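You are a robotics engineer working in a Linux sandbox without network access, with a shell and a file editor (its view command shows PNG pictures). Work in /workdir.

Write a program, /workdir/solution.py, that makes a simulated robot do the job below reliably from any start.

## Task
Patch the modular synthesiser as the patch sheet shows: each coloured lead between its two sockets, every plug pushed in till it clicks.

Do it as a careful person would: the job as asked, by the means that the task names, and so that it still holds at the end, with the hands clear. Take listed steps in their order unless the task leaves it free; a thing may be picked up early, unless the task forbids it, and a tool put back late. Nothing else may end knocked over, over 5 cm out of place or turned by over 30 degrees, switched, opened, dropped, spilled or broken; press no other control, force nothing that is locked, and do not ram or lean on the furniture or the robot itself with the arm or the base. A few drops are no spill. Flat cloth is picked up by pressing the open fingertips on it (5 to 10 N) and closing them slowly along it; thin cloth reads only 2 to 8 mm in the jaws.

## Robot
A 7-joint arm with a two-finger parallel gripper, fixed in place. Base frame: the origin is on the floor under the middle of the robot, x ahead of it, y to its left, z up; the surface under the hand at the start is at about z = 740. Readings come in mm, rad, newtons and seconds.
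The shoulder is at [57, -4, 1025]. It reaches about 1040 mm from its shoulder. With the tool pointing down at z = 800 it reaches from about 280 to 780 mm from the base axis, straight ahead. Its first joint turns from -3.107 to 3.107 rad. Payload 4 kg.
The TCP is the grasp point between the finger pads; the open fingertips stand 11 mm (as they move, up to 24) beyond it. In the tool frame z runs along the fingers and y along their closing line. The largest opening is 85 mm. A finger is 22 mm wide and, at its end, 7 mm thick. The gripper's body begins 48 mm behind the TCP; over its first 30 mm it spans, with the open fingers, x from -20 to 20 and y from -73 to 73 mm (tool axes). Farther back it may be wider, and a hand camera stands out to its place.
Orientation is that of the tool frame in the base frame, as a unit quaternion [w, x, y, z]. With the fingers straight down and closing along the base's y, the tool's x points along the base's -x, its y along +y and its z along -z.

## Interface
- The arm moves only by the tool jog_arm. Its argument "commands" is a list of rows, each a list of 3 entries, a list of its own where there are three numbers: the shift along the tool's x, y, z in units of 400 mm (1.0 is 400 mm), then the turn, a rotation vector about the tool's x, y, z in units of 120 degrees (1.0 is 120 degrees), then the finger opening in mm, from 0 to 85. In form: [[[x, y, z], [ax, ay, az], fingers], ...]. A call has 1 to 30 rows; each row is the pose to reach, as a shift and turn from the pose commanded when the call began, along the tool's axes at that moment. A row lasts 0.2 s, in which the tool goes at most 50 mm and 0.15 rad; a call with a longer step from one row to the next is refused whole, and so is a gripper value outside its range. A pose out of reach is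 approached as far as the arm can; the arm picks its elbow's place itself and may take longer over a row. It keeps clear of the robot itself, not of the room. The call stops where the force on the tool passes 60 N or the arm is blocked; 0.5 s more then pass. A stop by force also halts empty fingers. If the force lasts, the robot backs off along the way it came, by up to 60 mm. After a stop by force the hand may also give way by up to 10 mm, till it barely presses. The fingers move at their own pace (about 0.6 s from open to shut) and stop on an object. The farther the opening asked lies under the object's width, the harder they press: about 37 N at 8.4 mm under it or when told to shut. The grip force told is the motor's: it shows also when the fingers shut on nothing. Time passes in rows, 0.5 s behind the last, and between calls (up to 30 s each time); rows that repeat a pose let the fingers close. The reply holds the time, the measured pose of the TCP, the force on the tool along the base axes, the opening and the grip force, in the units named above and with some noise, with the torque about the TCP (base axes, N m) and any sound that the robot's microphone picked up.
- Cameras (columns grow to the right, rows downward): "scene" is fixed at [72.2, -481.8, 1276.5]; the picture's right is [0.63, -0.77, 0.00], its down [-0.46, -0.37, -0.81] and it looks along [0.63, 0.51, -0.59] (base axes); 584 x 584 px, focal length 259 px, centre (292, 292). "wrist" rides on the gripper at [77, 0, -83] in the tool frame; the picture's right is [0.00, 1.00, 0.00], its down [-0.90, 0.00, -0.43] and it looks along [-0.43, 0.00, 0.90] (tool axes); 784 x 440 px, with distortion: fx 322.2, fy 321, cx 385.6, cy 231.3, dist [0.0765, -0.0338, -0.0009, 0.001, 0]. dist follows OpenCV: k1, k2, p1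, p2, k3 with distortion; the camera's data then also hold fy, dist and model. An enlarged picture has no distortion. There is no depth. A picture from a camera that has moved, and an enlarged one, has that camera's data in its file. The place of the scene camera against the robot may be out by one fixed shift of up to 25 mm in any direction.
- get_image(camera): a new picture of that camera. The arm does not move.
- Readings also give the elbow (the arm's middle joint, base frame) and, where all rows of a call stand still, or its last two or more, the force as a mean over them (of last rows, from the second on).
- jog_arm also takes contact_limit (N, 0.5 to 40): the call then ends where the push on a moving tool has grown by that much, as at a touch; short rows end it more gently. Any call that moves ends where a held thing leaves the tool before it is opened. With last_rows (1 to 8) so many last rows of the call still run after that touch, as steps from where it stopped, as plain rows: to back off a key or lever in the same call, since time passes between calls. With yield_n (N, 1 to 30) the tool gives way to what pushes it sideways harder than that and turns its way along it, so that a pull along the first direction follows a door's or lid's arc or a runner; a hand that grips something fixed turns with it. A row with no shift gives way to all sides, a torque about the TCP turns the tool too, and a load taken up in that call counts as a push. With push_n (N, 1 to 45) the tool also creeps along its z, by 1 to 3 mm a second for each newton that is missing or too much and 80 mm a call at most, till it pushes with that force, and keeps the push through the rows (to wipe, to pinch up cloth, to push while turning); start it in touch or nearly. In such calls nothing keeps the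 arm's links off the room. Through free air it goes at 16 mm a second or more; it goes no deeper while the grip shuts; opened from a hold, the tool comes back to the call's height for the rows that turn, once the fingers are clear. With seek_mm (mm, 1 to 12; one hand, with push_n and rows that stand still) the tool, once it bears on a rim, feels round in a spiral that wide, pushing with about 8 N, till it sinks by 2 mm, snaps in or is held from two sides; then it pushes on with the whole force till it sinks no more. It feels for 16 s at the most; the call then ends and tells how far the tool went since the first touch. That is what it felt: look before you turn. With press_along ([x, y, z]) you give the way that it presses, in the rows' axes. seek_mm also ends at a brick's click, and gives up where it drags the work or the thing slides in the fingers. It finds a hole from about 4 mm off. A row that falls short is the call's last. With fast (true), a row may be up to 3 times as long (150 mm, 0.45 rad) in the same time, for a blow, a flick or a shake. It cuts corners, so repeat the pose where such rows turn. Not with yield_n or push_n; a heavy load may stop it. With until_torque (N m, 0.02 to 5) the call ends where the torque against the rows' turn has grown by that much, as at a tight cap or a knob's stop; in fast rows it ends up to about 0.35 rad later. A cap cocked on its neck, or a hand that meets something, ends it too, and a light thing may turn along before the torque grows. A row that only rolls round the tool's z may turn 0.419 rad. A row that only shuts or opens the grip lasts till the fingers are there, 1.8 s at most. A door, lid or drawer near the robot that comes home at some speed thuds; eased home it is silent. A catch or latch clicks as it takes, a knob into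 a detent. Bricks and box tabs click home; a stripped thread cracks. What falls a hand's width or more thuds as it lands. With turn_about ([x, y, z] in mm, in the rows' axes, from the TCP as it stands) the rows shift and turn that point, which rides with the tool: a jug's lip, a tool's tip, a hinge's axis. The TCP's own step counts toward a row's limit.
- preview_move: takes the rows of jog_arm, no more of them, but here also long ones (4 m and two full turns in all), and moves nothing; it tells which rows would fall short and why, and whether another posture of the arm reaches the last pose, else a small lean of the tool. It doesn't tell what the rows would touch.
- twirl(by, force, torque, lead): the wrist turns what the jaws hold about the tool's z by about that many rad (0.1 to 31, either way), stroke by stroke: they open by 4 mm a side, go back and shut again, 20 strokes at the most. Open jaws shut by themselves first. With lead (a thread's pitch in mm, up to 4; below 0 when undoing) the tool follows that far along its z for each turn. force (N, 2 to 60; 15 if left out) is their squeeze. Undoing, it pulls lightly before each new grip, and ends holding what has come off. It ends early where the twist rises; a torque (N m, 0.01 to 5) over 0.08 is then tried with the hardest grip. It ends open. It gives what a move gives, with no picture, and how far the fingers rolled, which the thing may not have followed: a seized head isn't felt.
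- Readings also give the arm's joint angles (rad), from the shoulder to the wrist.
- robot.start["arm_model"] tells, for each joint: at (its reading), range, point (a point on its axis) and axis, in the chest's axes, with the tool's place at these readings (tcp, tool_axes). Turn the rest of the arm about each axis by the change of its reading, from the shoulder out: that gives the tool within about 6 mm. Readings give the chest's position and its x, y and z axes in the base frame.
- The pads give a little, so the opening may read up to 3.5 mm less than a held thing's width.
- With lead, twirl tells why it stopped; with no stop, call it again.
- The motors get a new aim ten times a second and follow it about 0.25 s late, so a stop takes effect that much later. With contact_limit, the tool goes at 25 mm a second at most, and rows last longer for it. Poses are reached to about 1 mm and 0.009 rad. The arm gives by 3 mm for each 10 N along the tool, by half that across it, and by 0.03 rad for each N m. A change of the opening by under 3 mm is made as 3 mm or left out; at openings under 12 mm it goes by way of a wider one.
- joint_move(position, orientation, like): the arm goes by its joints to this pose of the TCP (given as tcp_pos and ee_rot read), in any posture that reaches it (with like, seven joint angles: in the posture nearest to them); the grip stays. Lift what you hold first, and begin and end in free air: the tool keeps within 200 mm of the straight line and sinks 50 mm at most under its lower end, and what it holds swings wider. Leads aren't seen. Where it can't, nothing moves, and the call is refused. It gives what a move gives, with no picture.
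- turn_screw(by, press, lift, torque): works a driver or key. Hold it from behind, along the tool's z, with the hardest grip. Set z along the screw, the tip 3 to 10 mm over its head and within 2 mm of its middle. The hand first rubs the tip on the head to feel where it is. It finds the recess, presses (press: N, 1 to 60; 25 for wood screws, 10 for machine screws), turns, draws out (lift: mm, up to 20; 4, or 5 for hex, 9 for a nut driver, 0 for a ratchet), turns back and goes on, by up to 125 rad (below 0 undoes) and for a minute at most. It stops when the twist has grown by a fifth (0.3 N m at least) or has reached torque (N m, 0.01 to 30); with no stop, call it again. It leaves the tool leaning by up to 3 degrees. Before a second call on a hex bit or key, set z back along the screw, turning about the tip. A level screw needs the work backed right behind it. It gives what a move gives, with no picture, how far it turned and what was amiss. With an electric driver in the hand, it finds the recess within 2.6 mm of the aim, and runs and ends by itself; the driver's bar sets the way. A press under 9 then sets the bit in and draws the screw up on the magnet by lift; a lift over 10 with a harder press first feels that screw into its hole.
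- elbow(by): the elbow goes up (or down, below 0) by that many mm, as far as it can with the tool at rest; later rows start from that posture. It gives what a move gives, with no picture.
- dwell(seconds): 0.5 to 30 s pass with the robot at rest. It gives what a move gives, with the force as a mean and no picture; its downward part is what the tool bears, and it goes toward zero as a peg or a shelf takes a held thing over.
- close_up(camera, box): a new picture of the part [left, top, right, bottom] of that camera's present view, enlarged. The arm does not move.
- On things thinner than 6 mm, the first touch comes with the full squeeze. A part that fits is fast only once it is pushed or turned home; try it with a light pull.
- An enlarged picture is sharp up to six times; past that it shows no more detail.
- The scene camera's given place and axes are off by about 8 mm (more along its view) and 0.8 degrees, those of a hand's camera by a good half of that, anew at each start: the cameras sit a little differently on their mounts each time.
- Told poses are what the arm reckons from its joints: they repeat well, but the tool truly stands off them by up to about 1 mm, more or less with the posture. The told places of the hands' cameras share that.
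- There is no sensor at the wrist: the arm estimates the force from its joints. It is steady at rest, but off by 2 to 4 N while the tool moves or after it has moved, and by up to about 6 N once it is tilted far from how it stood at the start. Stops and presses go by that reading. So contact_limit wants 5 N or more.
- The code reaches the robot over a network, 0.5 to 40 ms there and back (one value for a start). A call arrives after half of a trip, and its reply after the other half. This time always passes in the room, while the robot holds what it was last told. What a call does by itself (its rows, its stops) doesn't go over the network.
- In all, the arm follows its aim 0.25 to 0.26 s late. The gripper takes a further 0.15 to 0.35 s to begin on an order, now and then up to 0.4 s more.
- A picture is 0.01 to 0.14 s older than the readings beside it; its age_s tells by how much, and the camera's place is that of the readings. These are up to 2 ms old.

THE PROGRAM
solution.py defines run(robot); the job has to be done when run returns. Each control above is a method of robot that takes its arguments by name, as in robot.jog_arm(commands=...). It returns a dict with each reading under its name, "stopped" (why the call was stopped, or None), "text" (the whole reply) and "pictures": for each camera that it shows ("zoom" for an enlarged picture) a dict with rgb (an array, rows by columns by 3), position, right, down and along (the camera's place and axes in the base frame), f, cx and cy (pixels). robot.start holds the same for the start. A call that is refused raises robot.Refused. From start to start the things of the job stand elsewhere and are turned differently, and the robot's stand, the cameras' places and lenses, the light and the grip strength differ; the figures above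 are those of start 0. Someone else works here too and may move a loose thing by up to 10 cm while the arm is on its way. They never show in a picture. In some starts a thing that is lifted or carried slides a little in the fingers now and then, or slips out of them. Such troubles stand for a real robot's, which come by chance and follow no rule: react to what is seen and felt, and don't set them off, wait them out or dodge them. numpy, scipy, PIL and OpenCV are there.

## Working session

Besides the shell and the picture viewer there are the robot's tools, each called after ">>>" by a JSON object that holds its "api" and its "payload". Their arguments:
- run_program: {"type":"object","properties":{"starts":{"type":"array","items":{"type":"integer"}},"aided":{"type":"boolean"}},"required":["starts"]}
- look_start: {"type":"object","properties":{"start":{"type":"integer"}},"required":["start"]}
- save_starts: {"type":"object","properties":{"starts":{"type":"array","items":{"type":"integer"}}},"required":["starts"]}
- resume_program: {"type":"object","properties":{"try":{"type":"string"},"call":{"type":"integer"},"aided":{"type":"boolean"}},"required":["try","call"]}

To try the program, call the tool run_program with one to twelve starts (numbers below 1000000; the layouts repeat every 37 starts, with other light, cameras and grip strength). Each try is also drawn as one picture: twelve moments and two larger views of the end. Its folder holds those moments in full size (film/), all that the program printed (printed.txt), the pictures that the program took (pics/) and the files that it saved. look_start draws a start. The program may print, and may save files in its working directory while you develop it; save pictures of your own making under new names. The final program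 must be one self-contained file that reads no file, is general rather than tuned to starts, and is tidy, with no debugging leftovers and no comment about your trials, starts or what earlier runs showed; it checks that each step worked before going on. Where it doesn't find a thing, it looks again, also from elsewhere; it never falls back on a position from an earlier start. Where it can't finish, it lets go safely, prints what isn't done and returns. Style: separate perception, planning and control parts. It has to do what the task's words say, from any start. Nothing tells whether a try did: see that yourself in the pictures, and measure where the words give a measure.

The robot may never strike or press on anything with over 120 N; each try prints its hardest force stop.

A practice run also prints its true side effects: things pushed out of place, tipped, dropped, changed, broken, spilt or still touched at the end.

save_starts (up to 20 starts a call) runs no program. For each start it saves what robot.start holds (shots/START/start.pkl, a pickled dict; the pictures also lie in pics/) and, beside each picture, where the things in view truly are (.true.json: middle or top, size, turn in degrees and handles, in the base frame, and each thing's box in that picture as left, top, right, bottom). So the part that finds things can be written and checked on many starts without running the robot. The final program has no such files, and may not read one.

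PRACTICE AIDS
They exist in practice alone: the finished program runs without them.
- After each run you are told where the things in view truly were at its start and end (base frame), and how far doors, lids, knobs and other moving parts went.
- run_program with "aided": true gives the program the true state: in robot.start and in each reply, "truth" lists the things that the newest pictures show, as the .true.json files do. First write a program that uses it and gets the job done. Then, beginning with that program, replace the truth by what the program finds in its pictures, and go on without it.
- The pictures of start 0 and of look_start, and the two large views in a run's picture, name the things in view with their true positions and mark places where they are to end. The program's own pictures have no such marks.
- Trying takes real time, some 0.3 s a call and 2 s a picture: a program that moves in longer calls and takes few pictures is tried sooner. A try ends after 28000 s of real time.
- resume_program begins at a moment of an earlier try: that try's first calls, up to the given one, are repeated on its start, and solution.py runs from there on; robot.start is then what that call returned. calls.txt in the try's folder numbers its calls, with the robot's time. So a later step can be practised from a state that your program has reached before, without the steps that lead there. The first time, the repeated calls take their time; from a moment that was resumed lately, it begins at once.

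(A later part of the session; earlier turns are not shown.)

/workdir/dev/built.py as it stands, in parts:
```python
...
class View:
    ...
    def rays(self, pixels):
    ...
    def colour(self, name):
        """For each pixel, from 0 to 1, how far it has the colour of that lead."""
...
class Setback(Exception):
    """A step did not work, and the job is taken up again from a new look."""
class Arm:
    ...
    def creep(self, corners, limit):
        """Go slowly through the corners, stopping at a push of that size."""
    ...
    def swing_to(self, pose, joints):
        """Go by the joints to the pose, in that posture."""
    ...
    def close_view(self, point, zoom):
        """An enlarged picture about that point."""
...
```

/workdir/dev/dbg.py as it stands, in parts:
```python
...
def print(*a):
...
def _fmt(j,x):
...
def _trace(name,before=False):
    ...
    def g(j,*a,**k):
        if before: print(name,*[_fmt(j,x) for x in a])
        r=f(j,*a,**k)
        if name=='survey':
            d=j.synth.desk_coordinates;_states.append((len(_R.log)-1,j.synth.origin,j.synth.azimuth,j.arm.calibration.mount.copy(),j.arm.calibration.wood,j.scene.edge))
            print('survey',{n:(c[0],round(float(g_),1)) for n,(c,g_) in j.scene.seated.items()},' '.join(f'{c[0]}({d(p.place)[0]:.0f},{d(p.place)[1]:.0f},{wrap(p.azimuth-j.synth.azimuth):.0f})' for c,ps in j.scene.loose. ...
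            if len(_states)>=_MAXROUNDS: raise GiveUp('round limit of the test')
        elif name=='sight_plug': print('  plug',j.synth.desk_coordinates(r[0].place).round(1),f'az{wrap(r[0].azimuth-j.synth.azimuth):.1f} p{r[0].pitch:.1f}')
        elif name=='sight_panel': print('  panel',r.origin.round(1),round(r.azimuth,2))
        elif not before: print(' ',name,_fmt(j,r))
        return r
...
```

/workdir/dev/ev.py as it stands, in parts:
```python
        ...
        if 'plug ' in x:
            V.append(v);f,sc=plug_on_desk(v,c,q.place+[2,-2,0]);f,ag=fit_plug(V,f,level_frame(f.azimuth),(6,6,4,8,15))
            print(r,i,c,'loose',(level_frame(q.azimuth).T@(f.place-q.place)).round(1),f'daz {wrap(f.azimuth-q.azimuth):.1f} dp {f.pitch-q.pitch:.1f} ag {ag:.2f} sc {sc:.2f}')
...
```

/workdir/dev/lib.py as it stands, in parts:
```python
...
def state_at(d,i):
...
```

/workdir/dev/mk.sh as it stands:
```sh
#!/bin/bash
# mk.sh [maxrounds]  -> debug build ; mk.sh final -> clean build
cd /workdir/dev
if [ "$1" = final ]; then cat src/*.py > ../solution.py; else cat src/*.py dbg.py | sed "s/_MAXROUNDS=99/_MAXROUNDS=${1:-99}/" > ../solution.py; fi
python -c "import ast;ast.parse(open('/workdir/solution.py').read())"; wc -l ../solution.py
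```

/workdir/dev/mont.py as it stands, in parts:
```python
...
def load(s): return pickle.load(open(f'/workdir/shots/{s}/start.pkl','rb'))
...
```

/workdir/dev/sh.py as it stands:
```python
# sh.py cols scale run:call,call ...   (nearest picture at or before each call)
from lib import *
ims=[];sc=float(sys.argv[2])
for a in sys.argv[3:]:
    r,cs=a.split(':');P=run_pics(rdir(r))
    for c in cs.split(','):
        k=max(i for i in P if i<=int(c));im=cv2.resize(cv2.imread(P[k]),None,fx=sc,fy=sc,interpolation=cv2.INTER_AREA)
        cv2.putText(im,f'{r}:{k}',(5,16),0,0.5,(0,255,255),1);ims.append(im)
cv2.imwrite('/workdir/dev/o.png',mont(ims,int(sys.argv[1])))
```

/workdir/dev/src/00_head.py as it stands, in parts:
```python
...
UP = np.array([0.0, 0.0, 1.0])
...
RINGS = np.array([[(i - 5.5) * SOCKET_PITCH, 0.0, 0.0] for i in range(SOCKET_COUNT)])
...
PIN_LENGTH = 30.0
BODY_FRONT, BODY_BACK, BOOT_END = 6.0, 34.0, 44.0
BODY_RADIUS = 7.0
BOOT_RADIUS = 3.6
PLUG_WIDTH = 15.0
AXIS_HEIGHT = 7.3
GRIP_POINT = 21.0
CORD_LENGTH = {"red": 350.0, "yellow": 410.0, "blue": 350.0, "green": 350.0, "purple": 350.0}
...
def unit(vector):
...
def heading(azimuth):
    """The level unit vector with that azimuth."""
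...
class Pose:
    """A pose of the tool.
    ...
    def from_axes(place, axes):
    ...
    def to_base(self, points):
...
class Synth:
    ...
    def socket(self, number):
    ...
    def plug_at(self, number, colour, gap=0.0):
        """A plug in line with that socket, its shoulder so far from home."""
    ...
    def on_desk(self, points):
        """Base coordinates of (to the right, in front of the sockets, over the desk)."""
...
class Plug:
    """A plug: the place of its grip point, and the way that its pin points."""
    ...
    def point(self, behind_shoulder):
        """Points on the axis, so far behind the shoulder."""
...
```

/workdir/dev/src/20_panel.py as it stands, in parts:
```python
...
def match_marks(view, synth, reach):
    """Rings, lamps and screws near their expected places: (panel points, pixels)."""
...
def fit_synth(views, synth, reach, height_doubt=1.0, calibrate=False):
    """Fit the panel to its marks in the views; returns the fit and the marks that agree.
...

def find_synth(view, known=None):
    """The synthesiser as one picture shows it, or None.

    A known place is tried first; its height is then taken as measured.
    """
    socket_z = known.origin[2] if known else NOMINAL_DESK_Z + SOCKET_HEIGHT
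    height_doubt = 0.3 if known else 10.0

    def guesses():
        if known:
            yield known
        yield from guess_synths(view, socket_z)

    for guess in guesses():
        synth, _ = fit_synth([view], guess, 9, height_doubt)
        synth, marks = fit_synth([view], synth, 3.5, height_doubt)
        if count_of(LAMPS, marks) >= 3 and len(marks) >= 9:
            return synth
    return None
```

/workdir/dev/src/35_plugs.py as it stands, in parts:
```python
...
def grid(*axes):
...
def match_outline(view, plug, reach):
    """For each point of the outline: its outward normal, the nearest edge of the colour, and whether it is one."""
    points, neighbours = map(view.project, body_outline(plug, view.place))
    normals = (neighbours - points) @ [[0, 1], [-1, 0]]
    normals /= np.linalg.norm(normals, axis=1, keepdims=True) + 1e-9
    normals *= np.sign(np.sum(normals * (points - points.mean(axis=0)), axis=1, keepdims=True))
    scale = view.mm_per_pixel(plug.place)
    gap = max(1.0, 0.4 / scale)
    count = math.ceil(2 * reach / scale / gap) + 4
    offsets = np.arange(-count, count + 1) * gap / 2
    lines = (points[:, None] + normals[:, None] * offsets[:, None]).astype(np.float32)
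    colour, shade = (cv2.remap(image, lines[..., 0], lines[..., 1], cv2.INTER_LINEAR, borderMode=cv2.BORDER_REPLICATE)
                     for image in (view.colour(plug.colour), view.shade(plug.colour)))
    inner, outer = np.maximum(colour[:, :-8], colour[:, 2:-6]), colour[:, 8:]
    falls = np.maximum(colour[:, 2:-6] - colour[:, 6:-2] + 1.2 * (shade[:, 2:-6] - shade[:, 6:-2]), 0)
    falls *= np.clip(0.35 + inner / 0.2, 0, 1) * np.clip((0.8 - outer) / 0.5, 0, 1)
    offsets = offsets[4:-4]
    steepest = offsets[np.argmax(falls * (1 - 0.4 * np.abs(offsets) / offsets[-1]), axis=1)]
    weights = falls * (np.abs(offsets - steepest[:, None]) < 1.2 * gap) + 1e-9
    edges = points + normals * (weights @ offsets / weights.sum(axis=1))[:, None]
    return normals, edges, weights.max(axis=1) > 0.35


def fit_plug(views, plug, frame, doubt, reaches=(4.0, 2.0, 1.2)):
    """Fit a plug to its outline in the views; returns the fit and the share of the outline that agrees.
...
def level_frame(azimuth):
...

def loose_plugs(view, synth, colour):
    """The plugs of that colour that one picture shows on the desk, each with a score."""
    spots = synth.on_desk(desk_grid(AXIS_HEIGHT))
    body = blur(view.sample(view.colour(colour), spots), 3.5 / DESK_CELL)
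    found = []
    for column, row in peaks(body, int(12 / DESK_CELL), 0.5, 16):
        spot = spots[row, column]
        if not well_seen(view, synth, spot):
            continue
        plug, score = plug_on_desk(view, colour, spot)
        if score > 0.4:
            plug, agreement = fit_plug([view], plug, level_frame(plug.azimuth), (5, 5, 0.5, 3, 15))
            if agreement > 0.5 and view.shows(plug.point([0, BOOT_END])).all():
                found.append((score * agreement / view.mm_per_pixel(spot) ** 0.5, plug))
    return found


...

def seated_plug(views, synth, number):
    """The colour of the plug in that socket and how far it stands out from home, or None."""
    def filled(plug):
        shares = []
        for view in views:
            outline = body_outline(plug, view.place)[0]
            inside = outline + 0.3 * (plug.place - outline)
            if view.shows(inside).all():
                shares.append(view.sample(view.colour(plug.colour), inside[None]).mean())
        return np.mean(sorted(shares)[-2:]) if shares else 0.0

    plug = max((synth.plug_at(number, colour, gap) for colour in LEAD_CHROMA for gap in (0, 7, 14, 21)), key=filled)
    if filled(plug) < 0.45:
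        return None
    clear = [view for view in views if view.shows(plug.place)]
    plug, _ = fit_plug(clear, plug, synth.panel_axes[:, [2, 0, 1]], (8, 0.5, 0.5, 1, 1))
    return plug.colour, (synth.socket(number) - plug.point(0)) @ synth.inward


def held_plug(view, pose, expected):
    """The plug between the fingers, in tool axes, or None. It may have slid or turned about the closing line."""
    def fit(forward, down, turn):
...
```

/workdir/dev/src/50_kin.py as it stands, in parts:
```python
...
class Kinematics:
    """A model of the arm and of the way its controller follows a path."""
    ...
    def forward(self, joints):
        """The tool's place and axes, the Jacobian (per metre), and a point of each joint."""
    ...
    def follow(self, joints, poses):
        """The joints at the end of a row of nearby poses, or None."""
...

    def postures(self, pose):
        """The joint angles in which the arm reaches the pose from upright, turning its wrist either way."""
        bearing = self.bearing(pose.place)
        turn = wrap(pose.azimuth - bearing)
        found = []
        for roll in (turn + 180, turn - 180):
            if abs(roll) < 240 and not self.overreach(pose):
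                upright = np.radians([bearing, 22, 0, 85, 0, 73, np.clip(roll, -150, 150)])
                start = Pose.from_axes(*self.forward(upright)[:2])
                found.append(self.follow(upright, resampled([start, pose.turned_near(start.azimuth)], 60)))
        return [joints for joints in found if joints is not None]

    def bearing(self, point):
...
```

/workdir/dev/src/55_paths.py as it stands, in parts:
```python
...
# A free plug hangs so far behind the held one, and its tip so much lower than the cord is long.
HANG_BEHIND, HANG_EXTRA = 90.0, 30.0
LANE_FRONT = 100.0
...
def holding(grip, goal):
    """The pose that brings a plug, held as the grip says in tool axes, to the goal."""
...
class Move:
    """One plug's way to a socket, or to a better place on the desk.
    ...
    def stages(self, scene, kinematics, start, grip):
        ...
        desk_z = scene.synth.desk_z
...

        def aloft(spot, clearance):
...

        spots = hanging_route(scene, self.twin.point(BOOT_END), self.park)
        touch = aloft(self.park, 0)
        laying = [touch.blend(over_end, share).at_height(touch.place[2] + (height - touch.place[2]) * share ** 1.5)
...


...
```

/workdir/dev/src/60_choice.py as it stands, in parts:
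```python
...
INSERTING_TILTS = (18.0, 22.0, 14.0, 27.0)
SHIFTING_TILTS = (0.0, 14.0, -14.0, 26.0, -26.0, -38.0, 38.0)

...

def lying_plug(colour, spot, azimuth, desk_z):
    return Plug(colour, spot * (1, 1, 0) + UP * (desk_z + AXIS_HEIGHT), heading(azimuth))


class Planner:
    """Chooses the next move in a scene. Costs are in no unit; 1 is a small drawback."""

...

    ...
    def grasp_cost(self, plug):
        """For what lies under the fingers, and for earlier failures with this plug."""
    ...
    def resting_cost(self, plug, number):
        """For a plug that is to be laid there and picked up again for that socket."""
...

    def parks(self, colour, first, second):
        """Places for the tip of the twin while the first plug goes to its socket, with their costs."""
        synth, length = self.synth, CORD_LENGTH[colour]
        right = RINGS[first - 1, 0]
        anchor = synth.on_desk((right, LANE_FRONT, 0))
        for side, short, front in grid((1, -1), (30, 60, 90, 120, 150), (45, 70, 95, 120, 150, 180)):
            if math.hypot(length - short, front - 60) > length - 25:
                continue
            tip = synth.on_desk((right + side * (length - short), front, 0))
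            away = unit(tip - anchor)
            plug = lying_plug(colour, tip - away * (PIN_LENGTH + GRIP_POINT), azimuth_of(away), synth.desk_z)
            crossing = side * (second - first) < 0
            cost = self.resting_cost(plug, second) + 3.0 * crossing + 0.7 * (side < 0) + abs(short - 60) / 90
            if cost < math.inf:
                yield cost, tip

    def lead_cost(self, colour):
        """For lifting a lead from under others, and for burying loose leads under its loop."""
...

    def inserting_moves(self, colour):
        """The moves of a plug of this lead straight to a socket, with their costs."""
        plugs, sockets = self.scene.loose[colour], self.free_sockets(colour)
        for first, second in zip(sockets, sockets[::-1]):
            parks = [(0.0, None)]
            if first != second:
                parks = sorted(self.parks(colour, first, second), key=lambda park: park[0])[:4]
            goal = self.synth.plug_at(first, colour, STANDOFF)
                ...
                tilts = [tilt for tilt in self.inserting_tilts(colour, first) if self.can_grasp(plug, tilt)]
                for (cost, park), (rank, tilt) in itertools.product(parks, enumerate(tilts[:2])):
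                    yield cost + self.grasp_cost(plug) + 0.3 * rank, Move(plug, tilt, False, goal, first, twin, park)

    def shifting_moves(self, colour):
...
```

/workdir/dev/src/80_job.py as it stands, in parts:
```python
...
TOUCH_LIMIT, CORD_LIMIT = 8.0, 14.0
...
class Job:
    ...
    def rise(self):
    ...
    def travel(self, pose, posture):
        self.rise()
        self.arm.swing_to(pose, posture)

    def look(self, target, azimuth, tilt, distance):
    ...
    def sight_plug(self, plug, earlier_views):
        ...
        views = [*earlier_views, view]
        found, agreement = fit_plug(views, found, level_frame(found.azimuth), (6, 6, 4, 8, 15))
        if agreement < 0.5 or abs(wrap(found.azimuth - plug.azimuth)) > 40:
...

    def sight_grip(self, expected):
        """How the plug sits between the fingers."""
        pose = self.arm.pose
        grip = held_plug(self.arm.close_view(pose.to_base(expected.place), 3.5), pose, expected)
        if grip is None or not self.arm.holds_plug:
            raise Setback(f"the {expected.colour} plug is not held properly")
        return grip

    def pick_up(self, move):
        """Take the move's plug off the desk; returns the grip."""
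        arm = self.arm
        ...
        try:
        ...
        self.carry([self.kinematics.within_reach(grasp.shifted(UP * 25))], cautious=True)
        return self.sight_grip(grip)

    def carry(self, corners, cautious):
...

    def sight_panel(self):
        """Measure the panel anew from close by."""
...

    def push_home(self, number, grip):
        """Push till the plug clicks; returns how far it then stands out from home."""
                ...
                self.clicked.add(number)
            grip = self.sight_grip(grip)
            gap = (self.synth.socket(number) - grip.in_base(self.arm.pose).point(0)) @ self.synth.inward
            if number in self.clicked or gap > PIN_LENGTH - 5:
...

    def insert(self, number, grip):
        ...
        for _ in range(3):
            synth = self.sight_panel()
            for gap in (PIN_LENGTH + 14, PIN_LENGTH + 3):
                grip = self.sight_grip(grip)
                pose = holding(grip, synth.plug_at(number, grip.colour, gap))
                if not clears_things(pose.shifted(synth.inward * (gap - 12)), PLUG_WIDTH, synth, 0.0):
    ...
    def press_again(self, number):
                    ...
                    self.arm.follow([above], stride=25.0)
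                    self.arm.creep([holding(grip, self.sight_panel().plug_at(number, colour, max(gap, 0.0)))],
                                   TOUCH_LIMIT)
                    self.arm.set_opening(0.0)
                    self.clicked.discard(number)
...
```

```bash
cd /workdir/dev; python - <<'E'
s=open('src/35_plugs.py').read()
s=s.replace("inner, outer = np.maximum(colour[:, :-8], colour[:, 2:-6]), colour[:, 8:]","inner, outer = np.maximum.accumulate(colour, axis=1)[:, 2:-6], colour[:, 8:]")
s=s.replace("colour[:, 2:-6] - colour[:, 6:-2] + 1.2 * (shade","0.7 * (colour[:, 2:-6] - colour[:, 6:-2]) + 1.3 * (shade")
s=s.replace("np.clip(0.35 + inner / 0.2, 0, 1)","np.clip(0.4 + inner / 0.25, 0, 1)").replace("weights.max(axis=1) > 0.35","weights.max(axis=1) > 0.3")
s=s.replace('''def seated_plug(''','''def plug_close_up(views, plug, desk_z):
    """A loose plug as close views show it: flat on the desk, unless a raised one fits clearly better."""
    frame = level_frame(plug.azimuth)
    flat, flat_agreement = fit_plug(views, lying_plug(plug.colour, plug.place, plug.azimuth, desk_z), frame,
                                    (6, 6, 0.3, 0.5, 15))
    fits = [fit_plug(views, replace(flat, place=place), frame, (6, 6, 5, 12, 15), (4.0, 3.0, 2.0, 1.2))
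            for place in flat.place + np.outer((0, 8, 16), unit(views[-1].place - flat.place))]
    raised, agreement = max(fits, key=lambda fit: fit[1])
    clearly = agreement > flat_agreement + 0.12 and raised.place[2] > desk_z + AXIS_HEIGHT - 1
    return (raised, agreement) if clearly else (flat, flat_agreement)


def seated_plug(''')
s=s.replace('''def loose_plugs(''','''def lying_plug(colour, spot, azimuth, desk_z):
    return Plug(colour, spot * (1, 1, 0) + UP * (desk_z + AXIS_HEIGHT), heading(azimuth))


def loose_plugs(''')
open('src/35_plugs.py','w').write(s)
s=open('src/60_choice.py').read()
a=s.index('def lying_plug');b=s.index('class Planner');s=s[:a]+s[b:]
# parks follow the lead's own bend
a=s.index('    def parks(');b=s.index('    def lead_cost')
s=s[:a]+'''    def parks(self, colour, first, second):
        """Places to lay the twin's tip while the first plug goes to its socket, with their costs and sides."""
        synth, right = self.synth, RINGS[first - 1, 0]
        for side, short, front in grid((1, -1), (0, 35, 70), (75, 95, 115)):
            tip = synth.on_desk((right + side * (CORD_LENGTH[colour] - PARK_SLACK - short), front, 0))
            azimuth = synth.azimuth - side * (62 - short / 4)
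            plug = lying_plug(colour, tip - heading(azimuth) * (PIN_LENGTH + GRIP_POINT), azimuth, synth.desk_z)
            crossing = side * (second - first) < 0
            cost = self.resting_cost(plug, second) + 3.0 * crossing + 0.5 * (side < 0) + short / 50
            if cost < math.inf:
                yield cost, side, synth.on_desk((right + side * (CORD_LENGTH[colour] - PARK_SLACK + 20 - short),
                                                 2 * front - 100, 0))

'''+s[b:]
s=s.replace('''            parks = [(0.0, None)]
''','''            parks = [(0.0, 0, None)]
''').replace("key=lambda park: park[0])[:4]","key=lambda park: park[0])[:6]")
s=s.replace('''                for (cost, park), (rank, tilt) in itertools.product(parks, enumerate(tilts[:2])):
                    yield cost + self.grasp_cost(plug) + 0.3 * rank, Move(plug, tilt, False, goal, first, twin, park)
''','''                bend = (twin.place - plug.place) @ heading(plug.azimuth - 90)
                for (cost, side, park), (rank, tilt) in itertools.product(parks, enumerate(tilts[:2])):
                    cost += self.grasp_cost(plug) + 0.3 * rank + 4.0 * (side * bend < 0)
                    yield cost, Move(plug, tilt, False, goal, first, twin, park)
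''')
s=s.replace('''SHIFTING_TILTS =''','''PARK_SLACK = 120.0
SHIFTING_TILTS =''')
s=s.replace('''"""The moves of a plug of this lead straight to a socket, with their costs."""''','''"""The moves of a plug of this lead straight to a socket, with their costs.

        A cord keeps its bend, so the twin is best laid on the side on which it lay before.
        """''')
open('src/60_choice.py','w').write(s)
s=open('src/00_head.py').read()
s=s.replace("BODY_FRONT, BODY_BACK, BOOT_END = 6.0, 34.0, 44.0","BODY_FRONT, BODY_BACK, BOOT_END = 6.2, 33.9, 44.0").replace("BODY_RADIUS = 7.0\nBOOT_RADIUS = 3.6\n","BODY_RADIUS = 7.1\n")
open('src/00_head.py','w').write(s)
s=open('src/55_paths.py').read()
s=s.replace("HANG_BEHIND, HANG_EXTRA = 90.0, 30.0","HANG_BEHIND, HANG_EXTRA = 75.0, 35.0")
s=s.replace("touch = aloft(self.park, 0)","touch = aloft(self.park, -12)")
open('src/55_paths.py','w').write(s)

s=open('src/20_panel.py').read()
s=s.replace('''def find_synth(''','''def socket_offset(view, synth, number):
    """How far that socket's ring shows from where it is thought to be, or None."""
    for mark, pixel in zip(*match_marks(view, synth, 6)):
        if np.array_equal(mark, RINGS[number - 1]):
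            ray, away = view.rays([pixel])[0], synth.socket(number) - view.place
            return ray * (away @ synth.inward) / (ray @ synth.inward) - away
    return None


def find_synth(''')
open('src/20_panel.py','w').write(s)

s=open('src/80_job.py').read()
s=s.replace("found, agreement = fit_plug(views, found, level_frame(found.azimuth), (6, 6, 4, 8, 15))","found, agreement = plug_close_up(views, found, self.desk_z)")
a=s.index('    def sight_grip');b=s.index('    def pick_up')
s=s[:a]+'''    def sight_grip(self, expected):
        """How the plug sits between the fingers, and the picture that shows it."""
        pose = self.arm.pose
        view = self.arm.close_view(pose.to_base(expected.point(-12)), 2.5)
        grip = held_plug(view, pose, expected)
        if grip is None or not self.arm.holds_plug:
            raise Setback(f"the {expected.colour} plug is not held properly")
        return grip, view

'''+s[b:]
s=s.replace("        return self.sight_grip(grip)\n","        return self.sight_grip(grip)[0]\n").replace("            grip = self.sight_grip(grip)\n            gap =","            grip, _ = self.sight_grip(grip)\n            gap =")
a=s.index('    def sight_panel');b=s.index('    def push_home')
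s=s[:a]+'''    def sight_socket(self, number, view):
        """The panel, shifted to where that socket's ring shows, or else the marks round it."""
        offset = socket_offset(view, self.synth, number)
        if offset is not None:
            return replace(self.synth, origin=self.synth.origin + offset)
        synth, marks = fit_synth([self.arm.view()], self.synth, 3.9, height_doubt=0.5)
        if len(marks) < 4:
            raise Setback("the panel is not where it was seen")
        return synth

'''+s[b:]
s=s.replace('''            synth = self.sight_panel()
            for gap in (PIN_LENGTH + 14, PIN_LENGTH + 3):
                grip = self.sight_grip(grip)
''','''            for gap in (PIN_LENGTH + 23, PIN_LENGTH + 3):
                grip, view = self.sight_grip(grip)
                synth = self.sight_socket(number, view)
''')
s=s.replace('''                    self.arm.creep([holding(grip, self.sight_panel().plug_at(number, colour, max(gap, 0.0)))],
                                   TOUCH_LIMIT)
''','''                    self.arm.creep([pose], TOUCH_LIMIT)
''')
s=s.replace('''        self.rise()
        self.arm.swing_to(pose, posture)
''','''        """Go by the joints; where the arm finds no way, by way of an upright posture."""
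        self.rise()
        try:
            self.arm.swing_to(pose, posture)
        except Setback:
            self.arm.swing_to(*self.kinematics.upright(self.kinematics.bearing(pose.place), 0))
            self.arm.swing_to(pose, posture)
''')
open('src/80_job.py','w').write(s)
s=open('src/50_kin.py').read()
s=s.replace('''                upright = np.radians([bearing, 22, 0, 85, 0, 73, np.clip(roll, -150, 150)])
                start = Pose.from_axes(*self.forward(upright)[:2])
                found.append(self.follow(upright,''','''                start, joints = self.upright(bearing, np.clip(roll, -150, 150))
                found.append(self.follow(joints,''')
s=s.replace('''    def postures(self, pose):''','''    def upright(self, bearing, roll):
        """A pose high over the desk with the elbow up and the fingers down, and its joint angles."""
        joints = np.radians([bearing, 22, 0, 85, 0, 73, roll])
        return Pose.from_axes(*self.forward(joints)[:2]), joints

    def postures(self, pose):''')
open('src/50_kin.py','w').write(s)
s=open('dbg.py').read()
s=s.replace("'sight_panel'","'sight_socket'").replace("print('  panel',r.origin.round(1),round(r.azimuth,2))","print('  socket',((r.origin-j.synth.origin)@j.synth.panel_axes).round(1))")
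s=s.replace("elif not before: print(' ',name,_fmt(j,r))","elif not before: print(' ',name,_fmt(j,r[0] if isinstance(r,tuple) else r))")
open('dbg.py','w').write(s)
s=open('ev.py').read()
s=s.replace("f,ag=fit_plug(V,f,level_frame(f.azimuth),(6,6,4,8,15))","f,ag=plug_close_up(V,f,state_at(d,i)[1].desk_z)")
open('ev.py','w').write(s)
E
python ev.py 008_13 008_2 | cut -c1-110; python -c "
from lib import *
K=Kinematics(load(0));print(K.upright(0,0))"
```

```text
008_13 23 blue loose [ 1.3 -0.9 -0.4] daz -0.1 dp 1.3 ag 1.00 sc 0.95
008_13 25 blue loose [ 0.7 -0.7  0.4] daz 0.1 dp -0.0 ag 0.98 sc 0.92
008_13 30 blue held  [-1.2 -1.  -0.2] th 7.3 dth -2.8 ag 0.96 tip [-1.4 -0.9 -2.7]
008_13 52 blue loose [ 1.3 -0.7 -0.6] daz 0.1 dp -0.1 ag 0.96 sc 1.00
008_13 54 blue loose [ 1.4 -0.6 -0.6] daz 0.1 dp -0.0 ag 0.95 sc 0.97
008_13 59 blue held  [-0.3 -0.  -0.7] th 16.4 dth -0.2 ag 0.86 tip [-0.3 -0.4 -0.9]
008_13 81 blue loose [ 2.2 -1.1 -1.3] daz 0.8 dp 2.9 ag 1.00 sc 0.99
008_13 83 blue loose [ 2.1 -1.  -1.3] daz 0.9 dp 2.9 ag 1.00 sc 0.95
008_13 88 blue held  [-0.7 -0.3  0. ] th 15.3 dth -0.7 ag 0.89 tip [-0.9 -0.2 -0.6]
008_13 110 blue loose [ 1.9 -1.  -2.1] daz -1.0 dp 5.8 ag 0.93 sc 0.96
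008_13 112 blue loose [ 1.9 -0.7 -2.1] daz -0.9 dp 5.8 ag 0.88 sc 0.96
008_13 117 blue held  [-1.5  0.1  0.7] th 16.1 dth -1.2 ag 0.86 tip [-1.8 -0.6 -0.3]
008_2 23 blue loose [1.4 1.1 0.5] daz -0.4 dp -0.1 ag 1.00 sc 0.99
008_2 25 blue loose [1.3 1.1 0.5] daz -0.4 dp -0.1 ag 0.96 sc 0.99
008_2 30 blue held  [-0.4  0.8 -0.8] th 8.1 dth -1.4 ag 1.00 tip [-0.6  0.8 -2. ]
008_2 52 purple loose [1.  0.8 0.6] daz -0.2 dp -0.1 ag 1.00 sc 1.00
008_2 54 purple loose [1.2 0.7 0.6] daz -0.2 dp -0.1 ag 1.00 sc 0.99
008_2 59 purple held  [ 0.6  0.5 -2.9] th 11.2 dth 3.7 ag 0.86 tip [1.4 0.7 0.3]
008_2 83 red loose [0.4 0.3 0.6] daz -0.2 dp -0.0 ag 1.00 sc 0.99
008_2 85 red loose [0.5 0.1 0.6] daz -0.3 dp -0.1 ag 1.00 sc 0.99
008_2 90 red held  [ 0.8  0.3 -2. ] th 22.5 dth 2.4 ag 0.75 tip [ 1.7  0.6 -0. ]
008_2 112 blue loose [1.1 1.7 0.7] daz 0.3 dp -0.1 ag 1.00 sc 0.98
008_2 114 blue loose [1.1 1.7 0.7] daz 0.2 dp -0.1 ag 0.95 sc 0.99
(Pose(place=array([ 518.09,    1.59, 1013.58]), azimuth=-179.96764321506444, tilt=-0.0024774652518323834, lean=0.0014937595651717994), array([0.  , 0.38, 0.  , 1.48, 0.  , 1.27, 0.  ]))
```

```bash
cd /workdir/dev; sed -i 's/joints = np.radians(\[bearing, 22, 0, 85, 0, 73, roll\])/joints = np.radians([bearing, 12, 0, 88, 0, 80, roll])/' src/50_kin.py; ./mk.sh 14
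```

```text
1855 ../solution.py
```

>>> {"api": "run_program", "payload": {"starts": [13,2,1,24], "aided": true}}

```text
start 13: the program ran to its end; ended at 955 s after 350 calls; force stops 0; side effects: none; picture: runs/009_start13/film.png
truly, at the start (base frame, mm): red synthesiser lead middle [473.0, -317.0, 743.0]; red synthesiser plug middle [353.0, -306.0, 747.0], turned -84.0 degrees; red synthesiser plug middle [358.0, -352.0, 747.0], turned -84.0 degrees; yellow synthesiser lead middle [530.0, 324.0, 743.0]; yellow synthesiser plug middle [414.0, 394.0, 747.0], turned -112.0 degrees; yellow synthesiser plug middle [397.0, 352.0, 747.0], turned -112.0 degrees; blue synthesiser lead middle [356.0, -56.0, 743.0]; blue synthesiser plug middle [287.0, -155.0, 747.0], turned -24.0 degrees; blue synthesiser plug middle [329.0, -173.0, 747.0], turned -24.0 degrees; green synthesiser lead middle [455.0, 157.0, 743.0]; green synthesiser plug middle [347.0, 210.0, 747.0], turned -105.0 degrees; green synthesiser plug middle [335.0, 165.0, 747.0], turned -105.0 degrees; purple synthesiser lead middle [517.0, -472.0, 743.0]; purple synthesiser plug middle [398.0, -454.0, 747.0], turned -88.0 degrees; purple synthesiser plug middle [399.0, -500.0, 747.0], turned -88.0 degrees; modular synthesiser middle [529.0, -55.0, 804.0], turned -99.0 degrees
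truly, at the end (base frame, mm): red synthesiser lead middle [472.0, -317.0, 743.0]; red synthesiser plug middle [353.0, -306.0, 748.0], turned -84.0 degrees; red synthesiser plug middle [358.0, -352.0, 747.0], turned -84.0 degrees; yellow synthesiser lead middle [372.0, 21.0, 788.0]; yellow synthesiser plug middle [454.0, -98.0, 800.0], turned 72.0 degrees; yellow synthesiser plug middle [487.0, 115.0, 800.0], turned 87.0 degrees; blue synthesiser lead middle [441.0, -49.0, 825.0]; blue synthesiser plug middle [476.0, 44.0, 800.0], turned 90.0 degrees; green synthesiser lead middle [432.0, 150.0, 743.0]; green synthesiser plug middle [331.0, 214.0, 747.0], turned 136.0 degrees; green synthesiser plug middle [422.0, 39.0, 748.0], turned -48.0 degrees; purple synthesiser lead middle [334.0, -155.0, 828.0]; purple synthesiser plug middle [437.0, -205.0, 800.0], turned 76.0 degrees; purple synthesiser plug middle [447.0, -133.0, 801.0], turned 111.0 degrees
[340|955] Stopped, as round limit of the test. Not done: red in socket 1, red in socket 5, green in socket 7, green in socket 10. | setbacks 6 | real 1387

start 2: the program ran to its end; ended at 918 s after 364 calls; force stops 0; side effects: none; picture: runs/009_start2/film.png
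truly, at the start (base frame, mm): red synthesiser lead middle [621.0, 270.0, 743.0]; red synthesiser plug middle [525.0, 198.0, 747.0], turned -42.0 degrees; red synthesiser plug middle [559.0, 167.0, 747.0], turned -42.0 degrees; yellow synthesiser lead middle [153.0, 770.0, 745.0]; yellow synthesiser plug middle [23.0, 694.0, 747.0], turned -54.0 degrees; yellow synthesiser plug middle [88.0, 676.0, 747.0], turned -66.0 degrees; blue synthesiser lead middle [286.0, 508.0, 743.0]; blue synthesiser plug middle [283.0, 387.0, 747.0], turned 10.0 degrees; blue synthesiser plug middle [328.0, 395.0, 747.0], turned 10.0 degrees; green synthesiser lead middle [157.0, 698.0, 743.0]; green synthesiser plug middle [74.0, 611.0, 747.0], turned -36.0 degrees; green synthesiser plug middle [112.0, 586.0, 747.0], turned -32.0 degrees; purple synthesiser lead middle [740.0, 219.0, 743.0]; purple synthesiser plug middle [699.0, 106.0, 747.0], turned -9.0 degrees; purple synthesiser plug middle [744.0, 99.0, 747.0], turned -9.0 degrees; modular synthesiser middle [487.0, 500.0, 804.0], turned -52.0 degrees
truly, at the end (base frame, mm): red synthesiser lead middle [483.0, 329.0, 792.0]; red synthesiser plug middle [433.0, 276.0, 748.0], turned -27.0 degrees; red synthesiser plug middle [411.0, 211.0, 756.0], turned -18.0 degrees; yellow synthesiser lead middle [324.0, 459.0, 794.0]; yellow synthesiser plug middle [335.0, 588.0, 800.0], turned 65.0 degrees; yellow synthesiser plug middle [466.0, 417.0, 800.0], turned 157.0 degrees; blue synthesiser lead middle [329.0, 422.0, 816.0]; blue synthesiser plug middle [423.0, 474.0, 800.0], turned 100.0 degrees; blue synthesiser plug middle [379.0, 531.0, 800.0], turned 134.0 degrees; green synthesiser lead middle [404.0, 340.0, 823.0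]; green synthesiser plug middle [445.0, 445.0, 800.0], turned 134.0 degrees; green synthesiser plug middle [510.0, 360.0, 800.0], turned 156.0 degrees; purple synthesiser lead middle [435.0, 298.0, 793.0]; purple synthesiser plug middle [532.0, 331.0, 800.0], turned 135.0 degrees; purple synthesiser plug middle [488.0, 388.0, 800.0], turned 157.0 degrees
[364|918] Stopped, as round limit of the test. Not done: red in socket 1, red in socket 5. | setbacks 4 | real 1253

start 1: the program ran to its end; ended at 868 s after 293 calls; force stops 0; side effects: none; picture: runs/009_start1/film.png
truly, at the start (base frame, mm): red synthesiser lead middle [529.0, 269.0, 743.0]; red synthesiser plug middle [409.0, 271.0, 747.0], turned -80.0 degrees; red synthesiser plug middle [417.0, 226.0, 747.0], turned -80.0 degrees; yellow synthesiser lead middle [100.0, 750.0, 743.0]; yellow synthesiser plug middle [-35.0, 739.0, 747.0], turned -76.0 degrees; yellow synthesiser plug middle [-24.0, 695.0, 747.0], turned -76.0 degrees; blue synthesiser lead middle [240.0, 495.0, 743.0]; blue synthesiser plug middle [253.0, 375.0, 747.0], turned 17.0 degrees; blue synthesiser plug middle [296.0, 388.0, 747.0], turned 17.0 degrees; green synthesiser lead middle [196.0, 636.0, 743.0]; green synthesiser plug middle [115.0, 546.0, 747.0], turned -31.0 degrees; green synthesiser plug middle [155.0, 523.0, 747.0], turned -31.0 degrees; purple synthesiser lead middle [809.0, 224.0, 743.0]; purple synthesiser plug middle [694.0, 187.0, 747.0], turned -61.0 degrees; purple synthesiser plug middle [716.0, 147.0, 747.0], turned -61.0 degrees
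truly, at the end (base frame, mm): red synthesiser lead middle [427.0, 331.0, 781.0]; red synthesiser plug middle [343.0, 387.0, 760.0], turned -58.0 degrees; red synthesiser plug middle [469.0, 214.0, 751.0], turned 132.0 degrees; yellow synthesiser lead middle [235.0, 427.0, 802.0]; yellow synthesiser plug middle [388.0, 418.0, 800.0], turned 121.0 degrees; yellow synthesiser plug middle [245.0, 579.0, 800.0], turned 139.0 degrees; blue synthesiser lead middle [237.0, 439.0, 790.0]; blue synthesiser plug middle [340.0, 472.0, 800.0], turned 105.0 degrees; blue synthesiser plug middle [293.0, 526.0, 800.0], turned 126.0 degrees; green synthesiser lead middle [393.0, 356.0, 826.0]; green synthesiser plug middle [436.0, 364.0, 800.0], turned -18.0 degrees; green synthesiser plug middle [312.0, 419.0, 748.0], turned 52.0 degrees; purple synthesiser lead middle [809.0, 224.0, 743.0]; purple synthesiser plug middle [694.0, 187.0, 747.0], turned -61.0 degrees; purple synthesiser plug middle [716.0, 147.0, 747.0], turned -61.0 degrees; modular synthesiser middle [402.0, 503.0, 804.0], turned -48.0 degrees
[293|868] Stopped, as round limit of the test. Not done: red in socket 1, red in socket 5, green in socket 7, purple in socket 9, purple in socket 11. | setbacks 8 | real 1190

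start 24: the program ran to its end; ended at 774 s after 324 calls; force stops 1, the hardest at 68 N; side effects: none; picture: runs/009_start24/film.png
truly, at the start (base frame, mm): red synthesiser lead middle [532.0, -141.0, 743.0]; red synthesiser plug middle [413.0, -158.0, 747.0], turned -71.0 degrees; red synthesiser plug middle [429.0, -202.0, 747.0], turned -71.0 degrees; yellow synthesiser lead middle [438.0, 522.0, 743.0]; yellow synthesiser plug middle [319.0, 585.0, 747.0], turned -108.0 degrees; yellow synthesiser plug middle [304.0, 542.0, 747.0], turned -108.0 degrees; blue synthesiser lead middle [245.0, 87.0, 742.0]; blue synthesiser plug middle [277.0, -30.0, 747.0], turned 27.0 degrees; blue synthesiser plug middle [318.0, -9.0, 747.0], turned 27.0 degrees; green synthesiser lead middle [521.0, 437.0, 743.0]; green synthesiser plug middle [408.0, 479.0, 747.0], turned -99.0 degrees; green synthesiser plug middle [401.0, 433.0, 747.0], turned -99.0 degrees; purple synthesiser lead middle [550.0, -372.0, 743.0]; purple synthesiser plug middle [448.0, -307.0, 747.0], turned -112.0 degrees; purple synthesiser plug middle [431.0, -350.0, 747.0], turned -112.0 degrees; modular synthesiser middle [504.0, 128.0, 804.0], turned -80.0 degrees
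truly, at the end (base frame, mm): red synthesiser lead middle [332.0, 227.0, 784.0]; red synthesiser plug middle [428.0, 169.0, 800.0], turned 72.0 degrees; red synthesiser plug middle [402.0, 310.0, 800.0], turned 101.0 degrees; yellow synthesiser lead middle [318.0, 145.0, 820.0]; yellow synthesiser plug middle [448.0, 62.0, 800.0], turned 107.0 degrees; yellow synthesiser plug middle [409.0, 275.0, 800.0], turned 131.0 degrees; blue synthesiser lead middle [316.0, 156.0, 793.0]; blue synthesiser plug middle [435.0, 133.0, 800.0], turned 107.0 degrees; blue synthesiser plug middle [367.0, 274.0, 748.0], turned 172.0 degrees; green synthesiser lead middle [357.0, 28.0, 818.0]; green synthesiser plug middle [441.0, 98.0, 800.0], turned 73.0 degrees; green synthesiser plug middle [461.0, -8.0, 800.0], turned 99.0 degrees; purple synthesiser lead middle [366.0, -45.0, 806.0]; purple synthesiser plug middle [467.0, -44.0, 800.0], turned 72.0 degrees; purple synthesiser plug middle [454.0, 27.0, 800.0], turned 106.0 degrees; modular synthesiser middle [504.0, 128.0, 804.0], turned -80.0 degrees
[320|774] Stopped, as round limit of the test. Not done: blue in socket 4. | setbacks 3 | real 1045
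```

```bash
cd /workdir; cat > dev/tr.sh <<'E'
#!/bin/bash
# short trace
for r in "$@"; do echo "== $r"; grep -vE '\]   (plug|sight_grip|socket)' /workdir/runs/${r/_/_start}/trace.txt | sed -E 's/; the commanded pose.*//; s/the force on the tool changed by as much as was asked/CONTACT/; s/it sank and bears again, or is held from two sides/sank/; s/the tool went since the first touch/went/; s/stopped in row [0-9]+: //; s/   ~ jog_arm/ ~/; s/[\x27]//g; s/\. +/ /g' | awk '/went:.*snap.*sank/{next} /survey/{sub(/\{.*\}/,"{" gsub(/\(., /,"&") "}")} {print}' | cut -c1-190; done
E
chmod +x dev/tr.sh; dev/tr.sh 009_13 009_24
```

```text
== 009_13
[9|41] A look failed: joint_move was refused: it found no way there; nothing moved
[20|64] survey {0} r(316,48,-165) r(272,60,-165) y(-422,106,167) y(-379,116,167) b(123,158,-105) b(135,114,-106) g(-186,150,175) g(-232,146,174) p(412,-7,-169) p(457,-16,-169)
[20|64] make blue@[135 114 7.] az-106 tilt18.0 f0 -> 4 park[160 50.] turn106
[41|126]   push_home 4.5
[47|137] survey {1} r(272,60,-166) r(317,48,-165) y(-379,116,162) b(73,79,-52) g(-187,150,173) g(-233,145,173) p(413,-7,-172) p(458,-15,-172)
[47|137] make blue@[73 79 7.] az-52 tilt18.0 f0 -> 6 parkNone turn52
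[65|173]   push_home 1.2
[75|192] survey {2} r(317,49,-164) r(272,60,-165) y(-423,106,167) y(-379,117,164) g(-232,146,174) g(-187,150,173) p(412,-6,-169) p(458,-15,-169)
[75|192] make green@[-187 150 7.] az173 tilt18.0 f0 -> 7 park[268 90.] turn-173
[87|220]  ~ CONTACT
[87|220] Setback: CONTACT
[89|224]  ~ CONTACT
[89|224] The plug could not be laid back: CONTACT
[99|252] survey {2} r(272,60,-165) r(316,49,-165) y(-423,106,167) y(-379,116,163) g(-232,146,174) g(-189,153,172) p(412,-6,-169) p(457,-15,-169)
[99|252] make yellow@[-379 116 7.] az163 tilt18.0 f0 -> 2 park[148 50.] turn197
[121|327]   push_home 0.5
[131|348] survey {3} r(272,60,-165) r(316,49,-165) y(-34,90,-40) g(-232,145,174) g(-190,152,171) p(412,-6,-170) p(457,-15,-170)
[131|348] make yellow@[-34 90 7.] az-40 tilt14.0 f0 -> 8 parkNone turn40
[149|386]   push_home -1.9
[152|390] A look failed: the arm fell short of a pose
[154|401] A look failed: joint_move was refused: it found no way there; nothing moved
[163|428] survey {4} r(317,48,-164) r(272,59,-165) g(-189,152,172) g(-232,145,174) p(412,-7,-169) p(457,-16,-170)
[163|428] make purple@[412 -7 7.] az-169 tilt18.0 f0 -> 11 park[-88 90.] turn-191
[185|490]   push_home 4.3
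[189|502] A look failed: joint_move was refused: it found no way there; nothing moved
[192|513] survey {5} r(272,60,-166) r(317,48,-165) g(-189,152,171) g(-232,144,172) p(67,120,58)
[192|513] make purple@[ 67 120 7.] az58 tilt14.0 f0 -> 9 parkNone turn-58
[201|542] Setback: the fingers shut to 16.9 mm on the purple plug
[205|553] A look failed: joint_move was refused: it found no way there; nothing moved
[208|564] survey {5} r(272,60,-165) r(317,47,-164) g(-189,152,171) g(-232,145,173) p(68,124,63)
[208|564] make purple@[ 68 124 7.] az63 tilt18.0 f0 -> 9 parkNone turn-63
[226|610]   push_home 3.4
[230|624] A look failed: joint_move was refused: it found no way there; nothing moved
[237|645] survey {7} r(272,59,-165) r(316,48,-165) g(-231,145,174) g(-189,152,171)
[237|645] press_again 8
[243|678]  ~ went: [1.0, 0.5, 0.6]
[244|678] Setback: the yellow plug is not held properly
[254|697] survey {7} r(317,48,-165) r(272,60,-165) g(-189,152,172) g(-232,145,172)
[254|697] press_again 8
[260|730]  ~ went: [1.5, -0.1, 1.7]
[262|747]  ~ went: [0.4, 0.8, 0.7]
[263|747] Setback: the yellow plug is not held properly
[265|751] The hand could not be drawn back: the arm fell short of a pose
[273|767] survey {7} r(272,60,-165) r(317,48,-165) g(-231,145,174) g(-189,153,172)
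[273|767] press_again 8
[279|800]  ~ went: [0.5, 0.2, 0.2]
[281|817]  ~ went: [0.0, -0.3, 0.0]
[282|817]   push_home -1.7
[292|837] survey {7} r(272,60,-165) r(317,48,-165) g(-189,152,171) g(-232,145,172)
[292|837] make green@[-232 145 7.] az172 tilt18.0 f0 -> 10 parkNone turn-172
[304|875]  ~ CONTACT
[304|875] Setback: CONTACT
[308|885] The hand could not be drawn back: the arm fell short of a pose
[316|910] survey {7} r(317,48,-165) r(272,59,-165) g(-227,167,52) g(-83,59,-137)
[316|910] make green@[-227 167 7.] az52 tilt14.0 f0 -> 10 parkNone turn-52
[328|932]  ~ CONTACT
[328|932] Setback: CONTACT
[340|955] survey {7} r(272,60,-166) r(316,48,-165) g(-224,183,57) g(-87,49,-129)
[340|955] Stopped, as round limit of the test Not done: red in socket 1, red in socket 5, green in socket 7, green in socket 10.
== 009_24
[19|51] survey {0} r(308,57,-171) r(263,64,-171) y(-436,46,149) y(-476,24,149) b(101,193,-72) b(87,149,-72) g(-315,-29,160) g(-358,-45,159) p(425,59,148) p(464,84,148)
[19|51] make red@[308 57 7.] az-171 tilt18.0 f0 -> 1 park[52 50.] turn171
[40|111]   push_home -0.2
[46|121] survey {1} r(-38,96,-60) y(-437,47,151) y(-477,24,150) b(101,193,-73) b(87,149,-73) g(-315,-29,163) g(-359,-44,164) p(426,60,146)
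[46|121] make red@[-38 96 7.] az-60 tilt18.0 f0 -> 5 parkNone turn60
[64|155]   push_home 0.5
[74|173] survey {2} y(-436,46,149) y(-476,24,150) b(101,193,-73) b(87,149,-73) g(-315,-29,160) g(-358,-45,160) p(425,60,147) p(464,85,148)
[74|173] make purple@[464 85 7.] az148 tilt18.0 f0 -> 9 park[340 50.] turn-148
[95|232]   push_home 2.0
[99|246] A look failed: joint_move was refused: it found no way there; nothing moved
[102|257] survey {3} y(-477,22,149) y(-435,44,149) b(87,148,-73) b(100,190,-71) g(-315,-29,162) g(-359,-44,163) p(264,83,-56)
[102|257] make purple@[264 83 7.] az-56 tilt18.0 f0 -> 11 parkNone turn56
[120|293]   push_home 2.0
[130|313] survey {4} y(-436,46,149) y(-477,25,151) b(100,190,-72) b(87,148,-73) g(-314,-29,160) g(-358,-45,161)
[130|313] make blue@[ 87 148 7.] az-73 tilt14.0 f1 -> [181 115 7.] parkNone turn-45
[146|356] A look failed: joint_move was refused: it found no way there; nothing moved
[153|377] survey {4} y(-436,46,150) y(-476,24,150) b(122,189,-130) b(179,112,-123) g(-315,-29,160) g(-358,-45,160)
[153|377] make blue@[122 189 7.] az-130 tilt18.0 f0 -> 6 park[-268 50.] turn130
[174|437]   push_home 0.6
[180|447] survey {5} y(-437,46,151) y(-477,22,148) b(-175,65,76) g(-315,-29,162) g(-359,-44,163)
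[180|447] make blue@[-175 65 7.] az76 tilt18.0 f0 -> 4 parkNone turn-76
[190|465] Setback: the arm fell short of a pose
[192|468]  ~ CONTACT
[192|468] The plug could not be laid back: CONTACT
[198|480] survey {5} y(-437,46,149) y(-477,24,149) b(-176,59,73) g(-315,-29,163) g(-359,-44,164)
[198|480] make blue@[-176 59 7.] az73 tilt18.0 f0 -> 4 parkNone turn-73
[206|495]  ~ CONTACT
[207|498]  ~ the force on the tool passed its limit at 68 N (the readings are from after the stop)
[207|498] Setback: the fingers shut to 11.2 mm on the blue plug
[213|509] survey {5} y(-437,46,148) y(-477,24,150) b(-169,35,73) g(-359,-44,165) g(-315,-29,163)
[213|509] make green@[-315 -29 7.] az163 tilt18.0 f0 -> 10 park[341 90.] turn197
[236|584]   push_home -0.1
[242|595] survey {6} y(-437,47,150) y(-477,25,151) b(-168,36,72) g(276,115,-63)
[242|595] make green@[276 115 7.] az-63 tilt18.0 f0 -> 7 parkNone turn63
[260|636]   push_home 0.7
[266|645] survey {7} y(-476,22,147) y(-436,44,147) b(-169,36,72)
[266|645] make yellow@[-476 22 7.] az147 tilt18.0 f0 -> 8 park[-256 90.] turn213
[288|717]   push_home -0.0
[294|727] survey {8} y(-180,114,64) b(-169,36,70)
[294|727] make yellow@[-180 114 7.] az64 tilt18.0 f0 -> 2 parkNone turn-64
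[312|763]   push_home -1.0
[318|772] survey {9} b(-157,50,68)
[318|772] Setback: no loose plug can be taken
[320|774] survey {9} b(-157,50,68)
[320|774] Stopped, as round limit of the test Not done: blue in socket 4.
```

```bash
cd /workdir; dev/tr.sh 009_2 009_1 | grep -v push_home | sed -E 's/survey (\{[0-9]+\}).*/\1/' | tr '\n' '~' | sed -E 's/~\[[0-9]+\|[0-9]+\] (\{[0-9]+\})/ \1/g' | tr '~' '\n' | cut -c1-150; cd dev; python sh.py 3 0.66 009_13:75,163,237,316 009_24:180,213,318 009_2:364 009_1:293
```

```text
== 009_2 {0}
[19|33] make blue@[-25 122 7.] az-119 tilt18.0 f0 -> 4 park[160 90.] turn119 {1}
[46|101] make blue@[ 88 104 7.] az-60 tilt18.0 f0 -> 6 parkNone turn60 {2}
[74|161] make purple@[433 1 7.] az-138 tilt18.0 f0 -> 11 park[-18 90.] turn-222 {3}
[110|268] make red@[305 71 7.] az-170 tilt27.0 f0 -> 1 park[52 90.] turn170
[130|319] Setback: the panel is not where it was seen {3}
[140|349] make purple@[-10 96 7.] az84 tilt18.0 f0 -> 9 parkNone turn-84 {4}
[168|430] make red@[162 127 7.] az-173 tilt18.0 f0 -> 5 park[-304 90.] turn173
[180|459]  
 CONTACT
[180|459] Setback: CONTACT {4}
[192|487] make red@[157 131 7.] az-155 tilt18.0 f0 -> 5 park[-304 90.] turn155
[204|516]  
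 CONTACT
[204|516] Setback: CONTACT {4}
[216|542] make yellow@[-378 133 7.] az161 tilt14.0 f0 -> 8 park[-256 90.] turn199 {5}
[244|621] make yellow@[-96 105 7.] az73 tilt27.0 f0 -> 2 parkNone turn287 {6}
[275|695] make green@[-346 182 7.] az-160 tilt18.0 f0 -> 7 park[-232 130.] turn160 {7}
[302|767] make green@[-173 128 7.] az72 tilt18.0 f0 -> 10 parkNone turn-72 {8}
[330|831] make red@[143 96 7.] az-164 tilt18.0 f0 -> 5 park[-304 90.] turn164
[334|844] Setback: the red plug does not lie as it was seen {8}
[342|864] make red@[242 67 7.] az-147 tilt0.0 f0 -> [211 107 7.] parkNone turn45 {8}
[364|918] Stopped, as round limit of the test Not done: red in socket 1, red in socket 5.
== 009_1 {0}
[19|34] make blue@[-1 91 7.] az-116 tilt18.0 f0 -> 4 park[125 50.] turn116 {1}
[46|101] make blue@[76 62 7.] az-46 tilt18.0 f0 -> 6 parkNone turn46 {2}
[74|159] make yellow@[-424 112 7.] az145 tilt18.0 f0 -> 2 park[148 50.] turn215 {3}
[102|245] make yellow@[ 1 76 7.] az-49 tilt18.0 f0 -> 8 parkNone turn49
[119|291]  
 went: [4.3, 5.3, -3.8]
[121|308]  
 went: [0.2, 0.0, -0.7]
[124|312] Setback: the arm fell short of a pose {4}
[132|326] press_again 8
[138|355]  
 went: [0.5, 0.2, -0.6]
[140|372]  
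 went: [0.1, 0.7, -0.2]
[143|375] Setback: the arm fell short of a pose {4}
[151|390] press_again 8
[157|419]  
 went: [0.4, 0.1, -0.8] {4}
[170|450] make green@[-187 98 7.] az-162 tilt14.0 f0 -> 10 park[376 50.] turn162
[187|507] Setback: the green plug is not held properly
[191|526]  
 CONTACT
[191|526] The plug could not be laid back: CONTACT {4}
[201|554] make green@[-179 126 7.] az-161 tilt18.0 f0 -> 10 park[376 50.] turn161
[207|570] Setback: the green plug does not lie as it was seen {4}
[215|593] make green@[-233 121 7.] az140 tilt18.0 f0 -> 10 park[-124 50.] turn220 {5}
[243|668] make green@[19 59 7.] az77 tilt18.0 f0 -> 7 parkNone turn-77
[247|686] Setback: the green plug does not lie as it was seen {5}
[251|704] make green@[19 59 7.] az76 tilt18.0 f0 -> 7 parkNone turn-76
[255|723] Setback: the green plug does not lie as it was seen {5}
[259|741] make green@[18 59 7.] az77 tilt18.0 f0 -> 7 parkNone turn-77
[263|760] Setback: the green plug does not lie as it was seen {5}
[267|778] make red@[220 106 7.] az147 tilt18.0 f0 -> 5 park[-304 90.] turn213
[284|833] Setback: the red plug is not held properly
[287|850] The plug could not be laid back: the arm fell short of a pose
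[289|855] The hand could not be drawn back: the arm fell short of a pose {5}
[293|868] Stopped, as round limit of the test Not done: red in socket 1, red in socket 5, green in socket 7, purple in socket 9, purple in socket 11.
```

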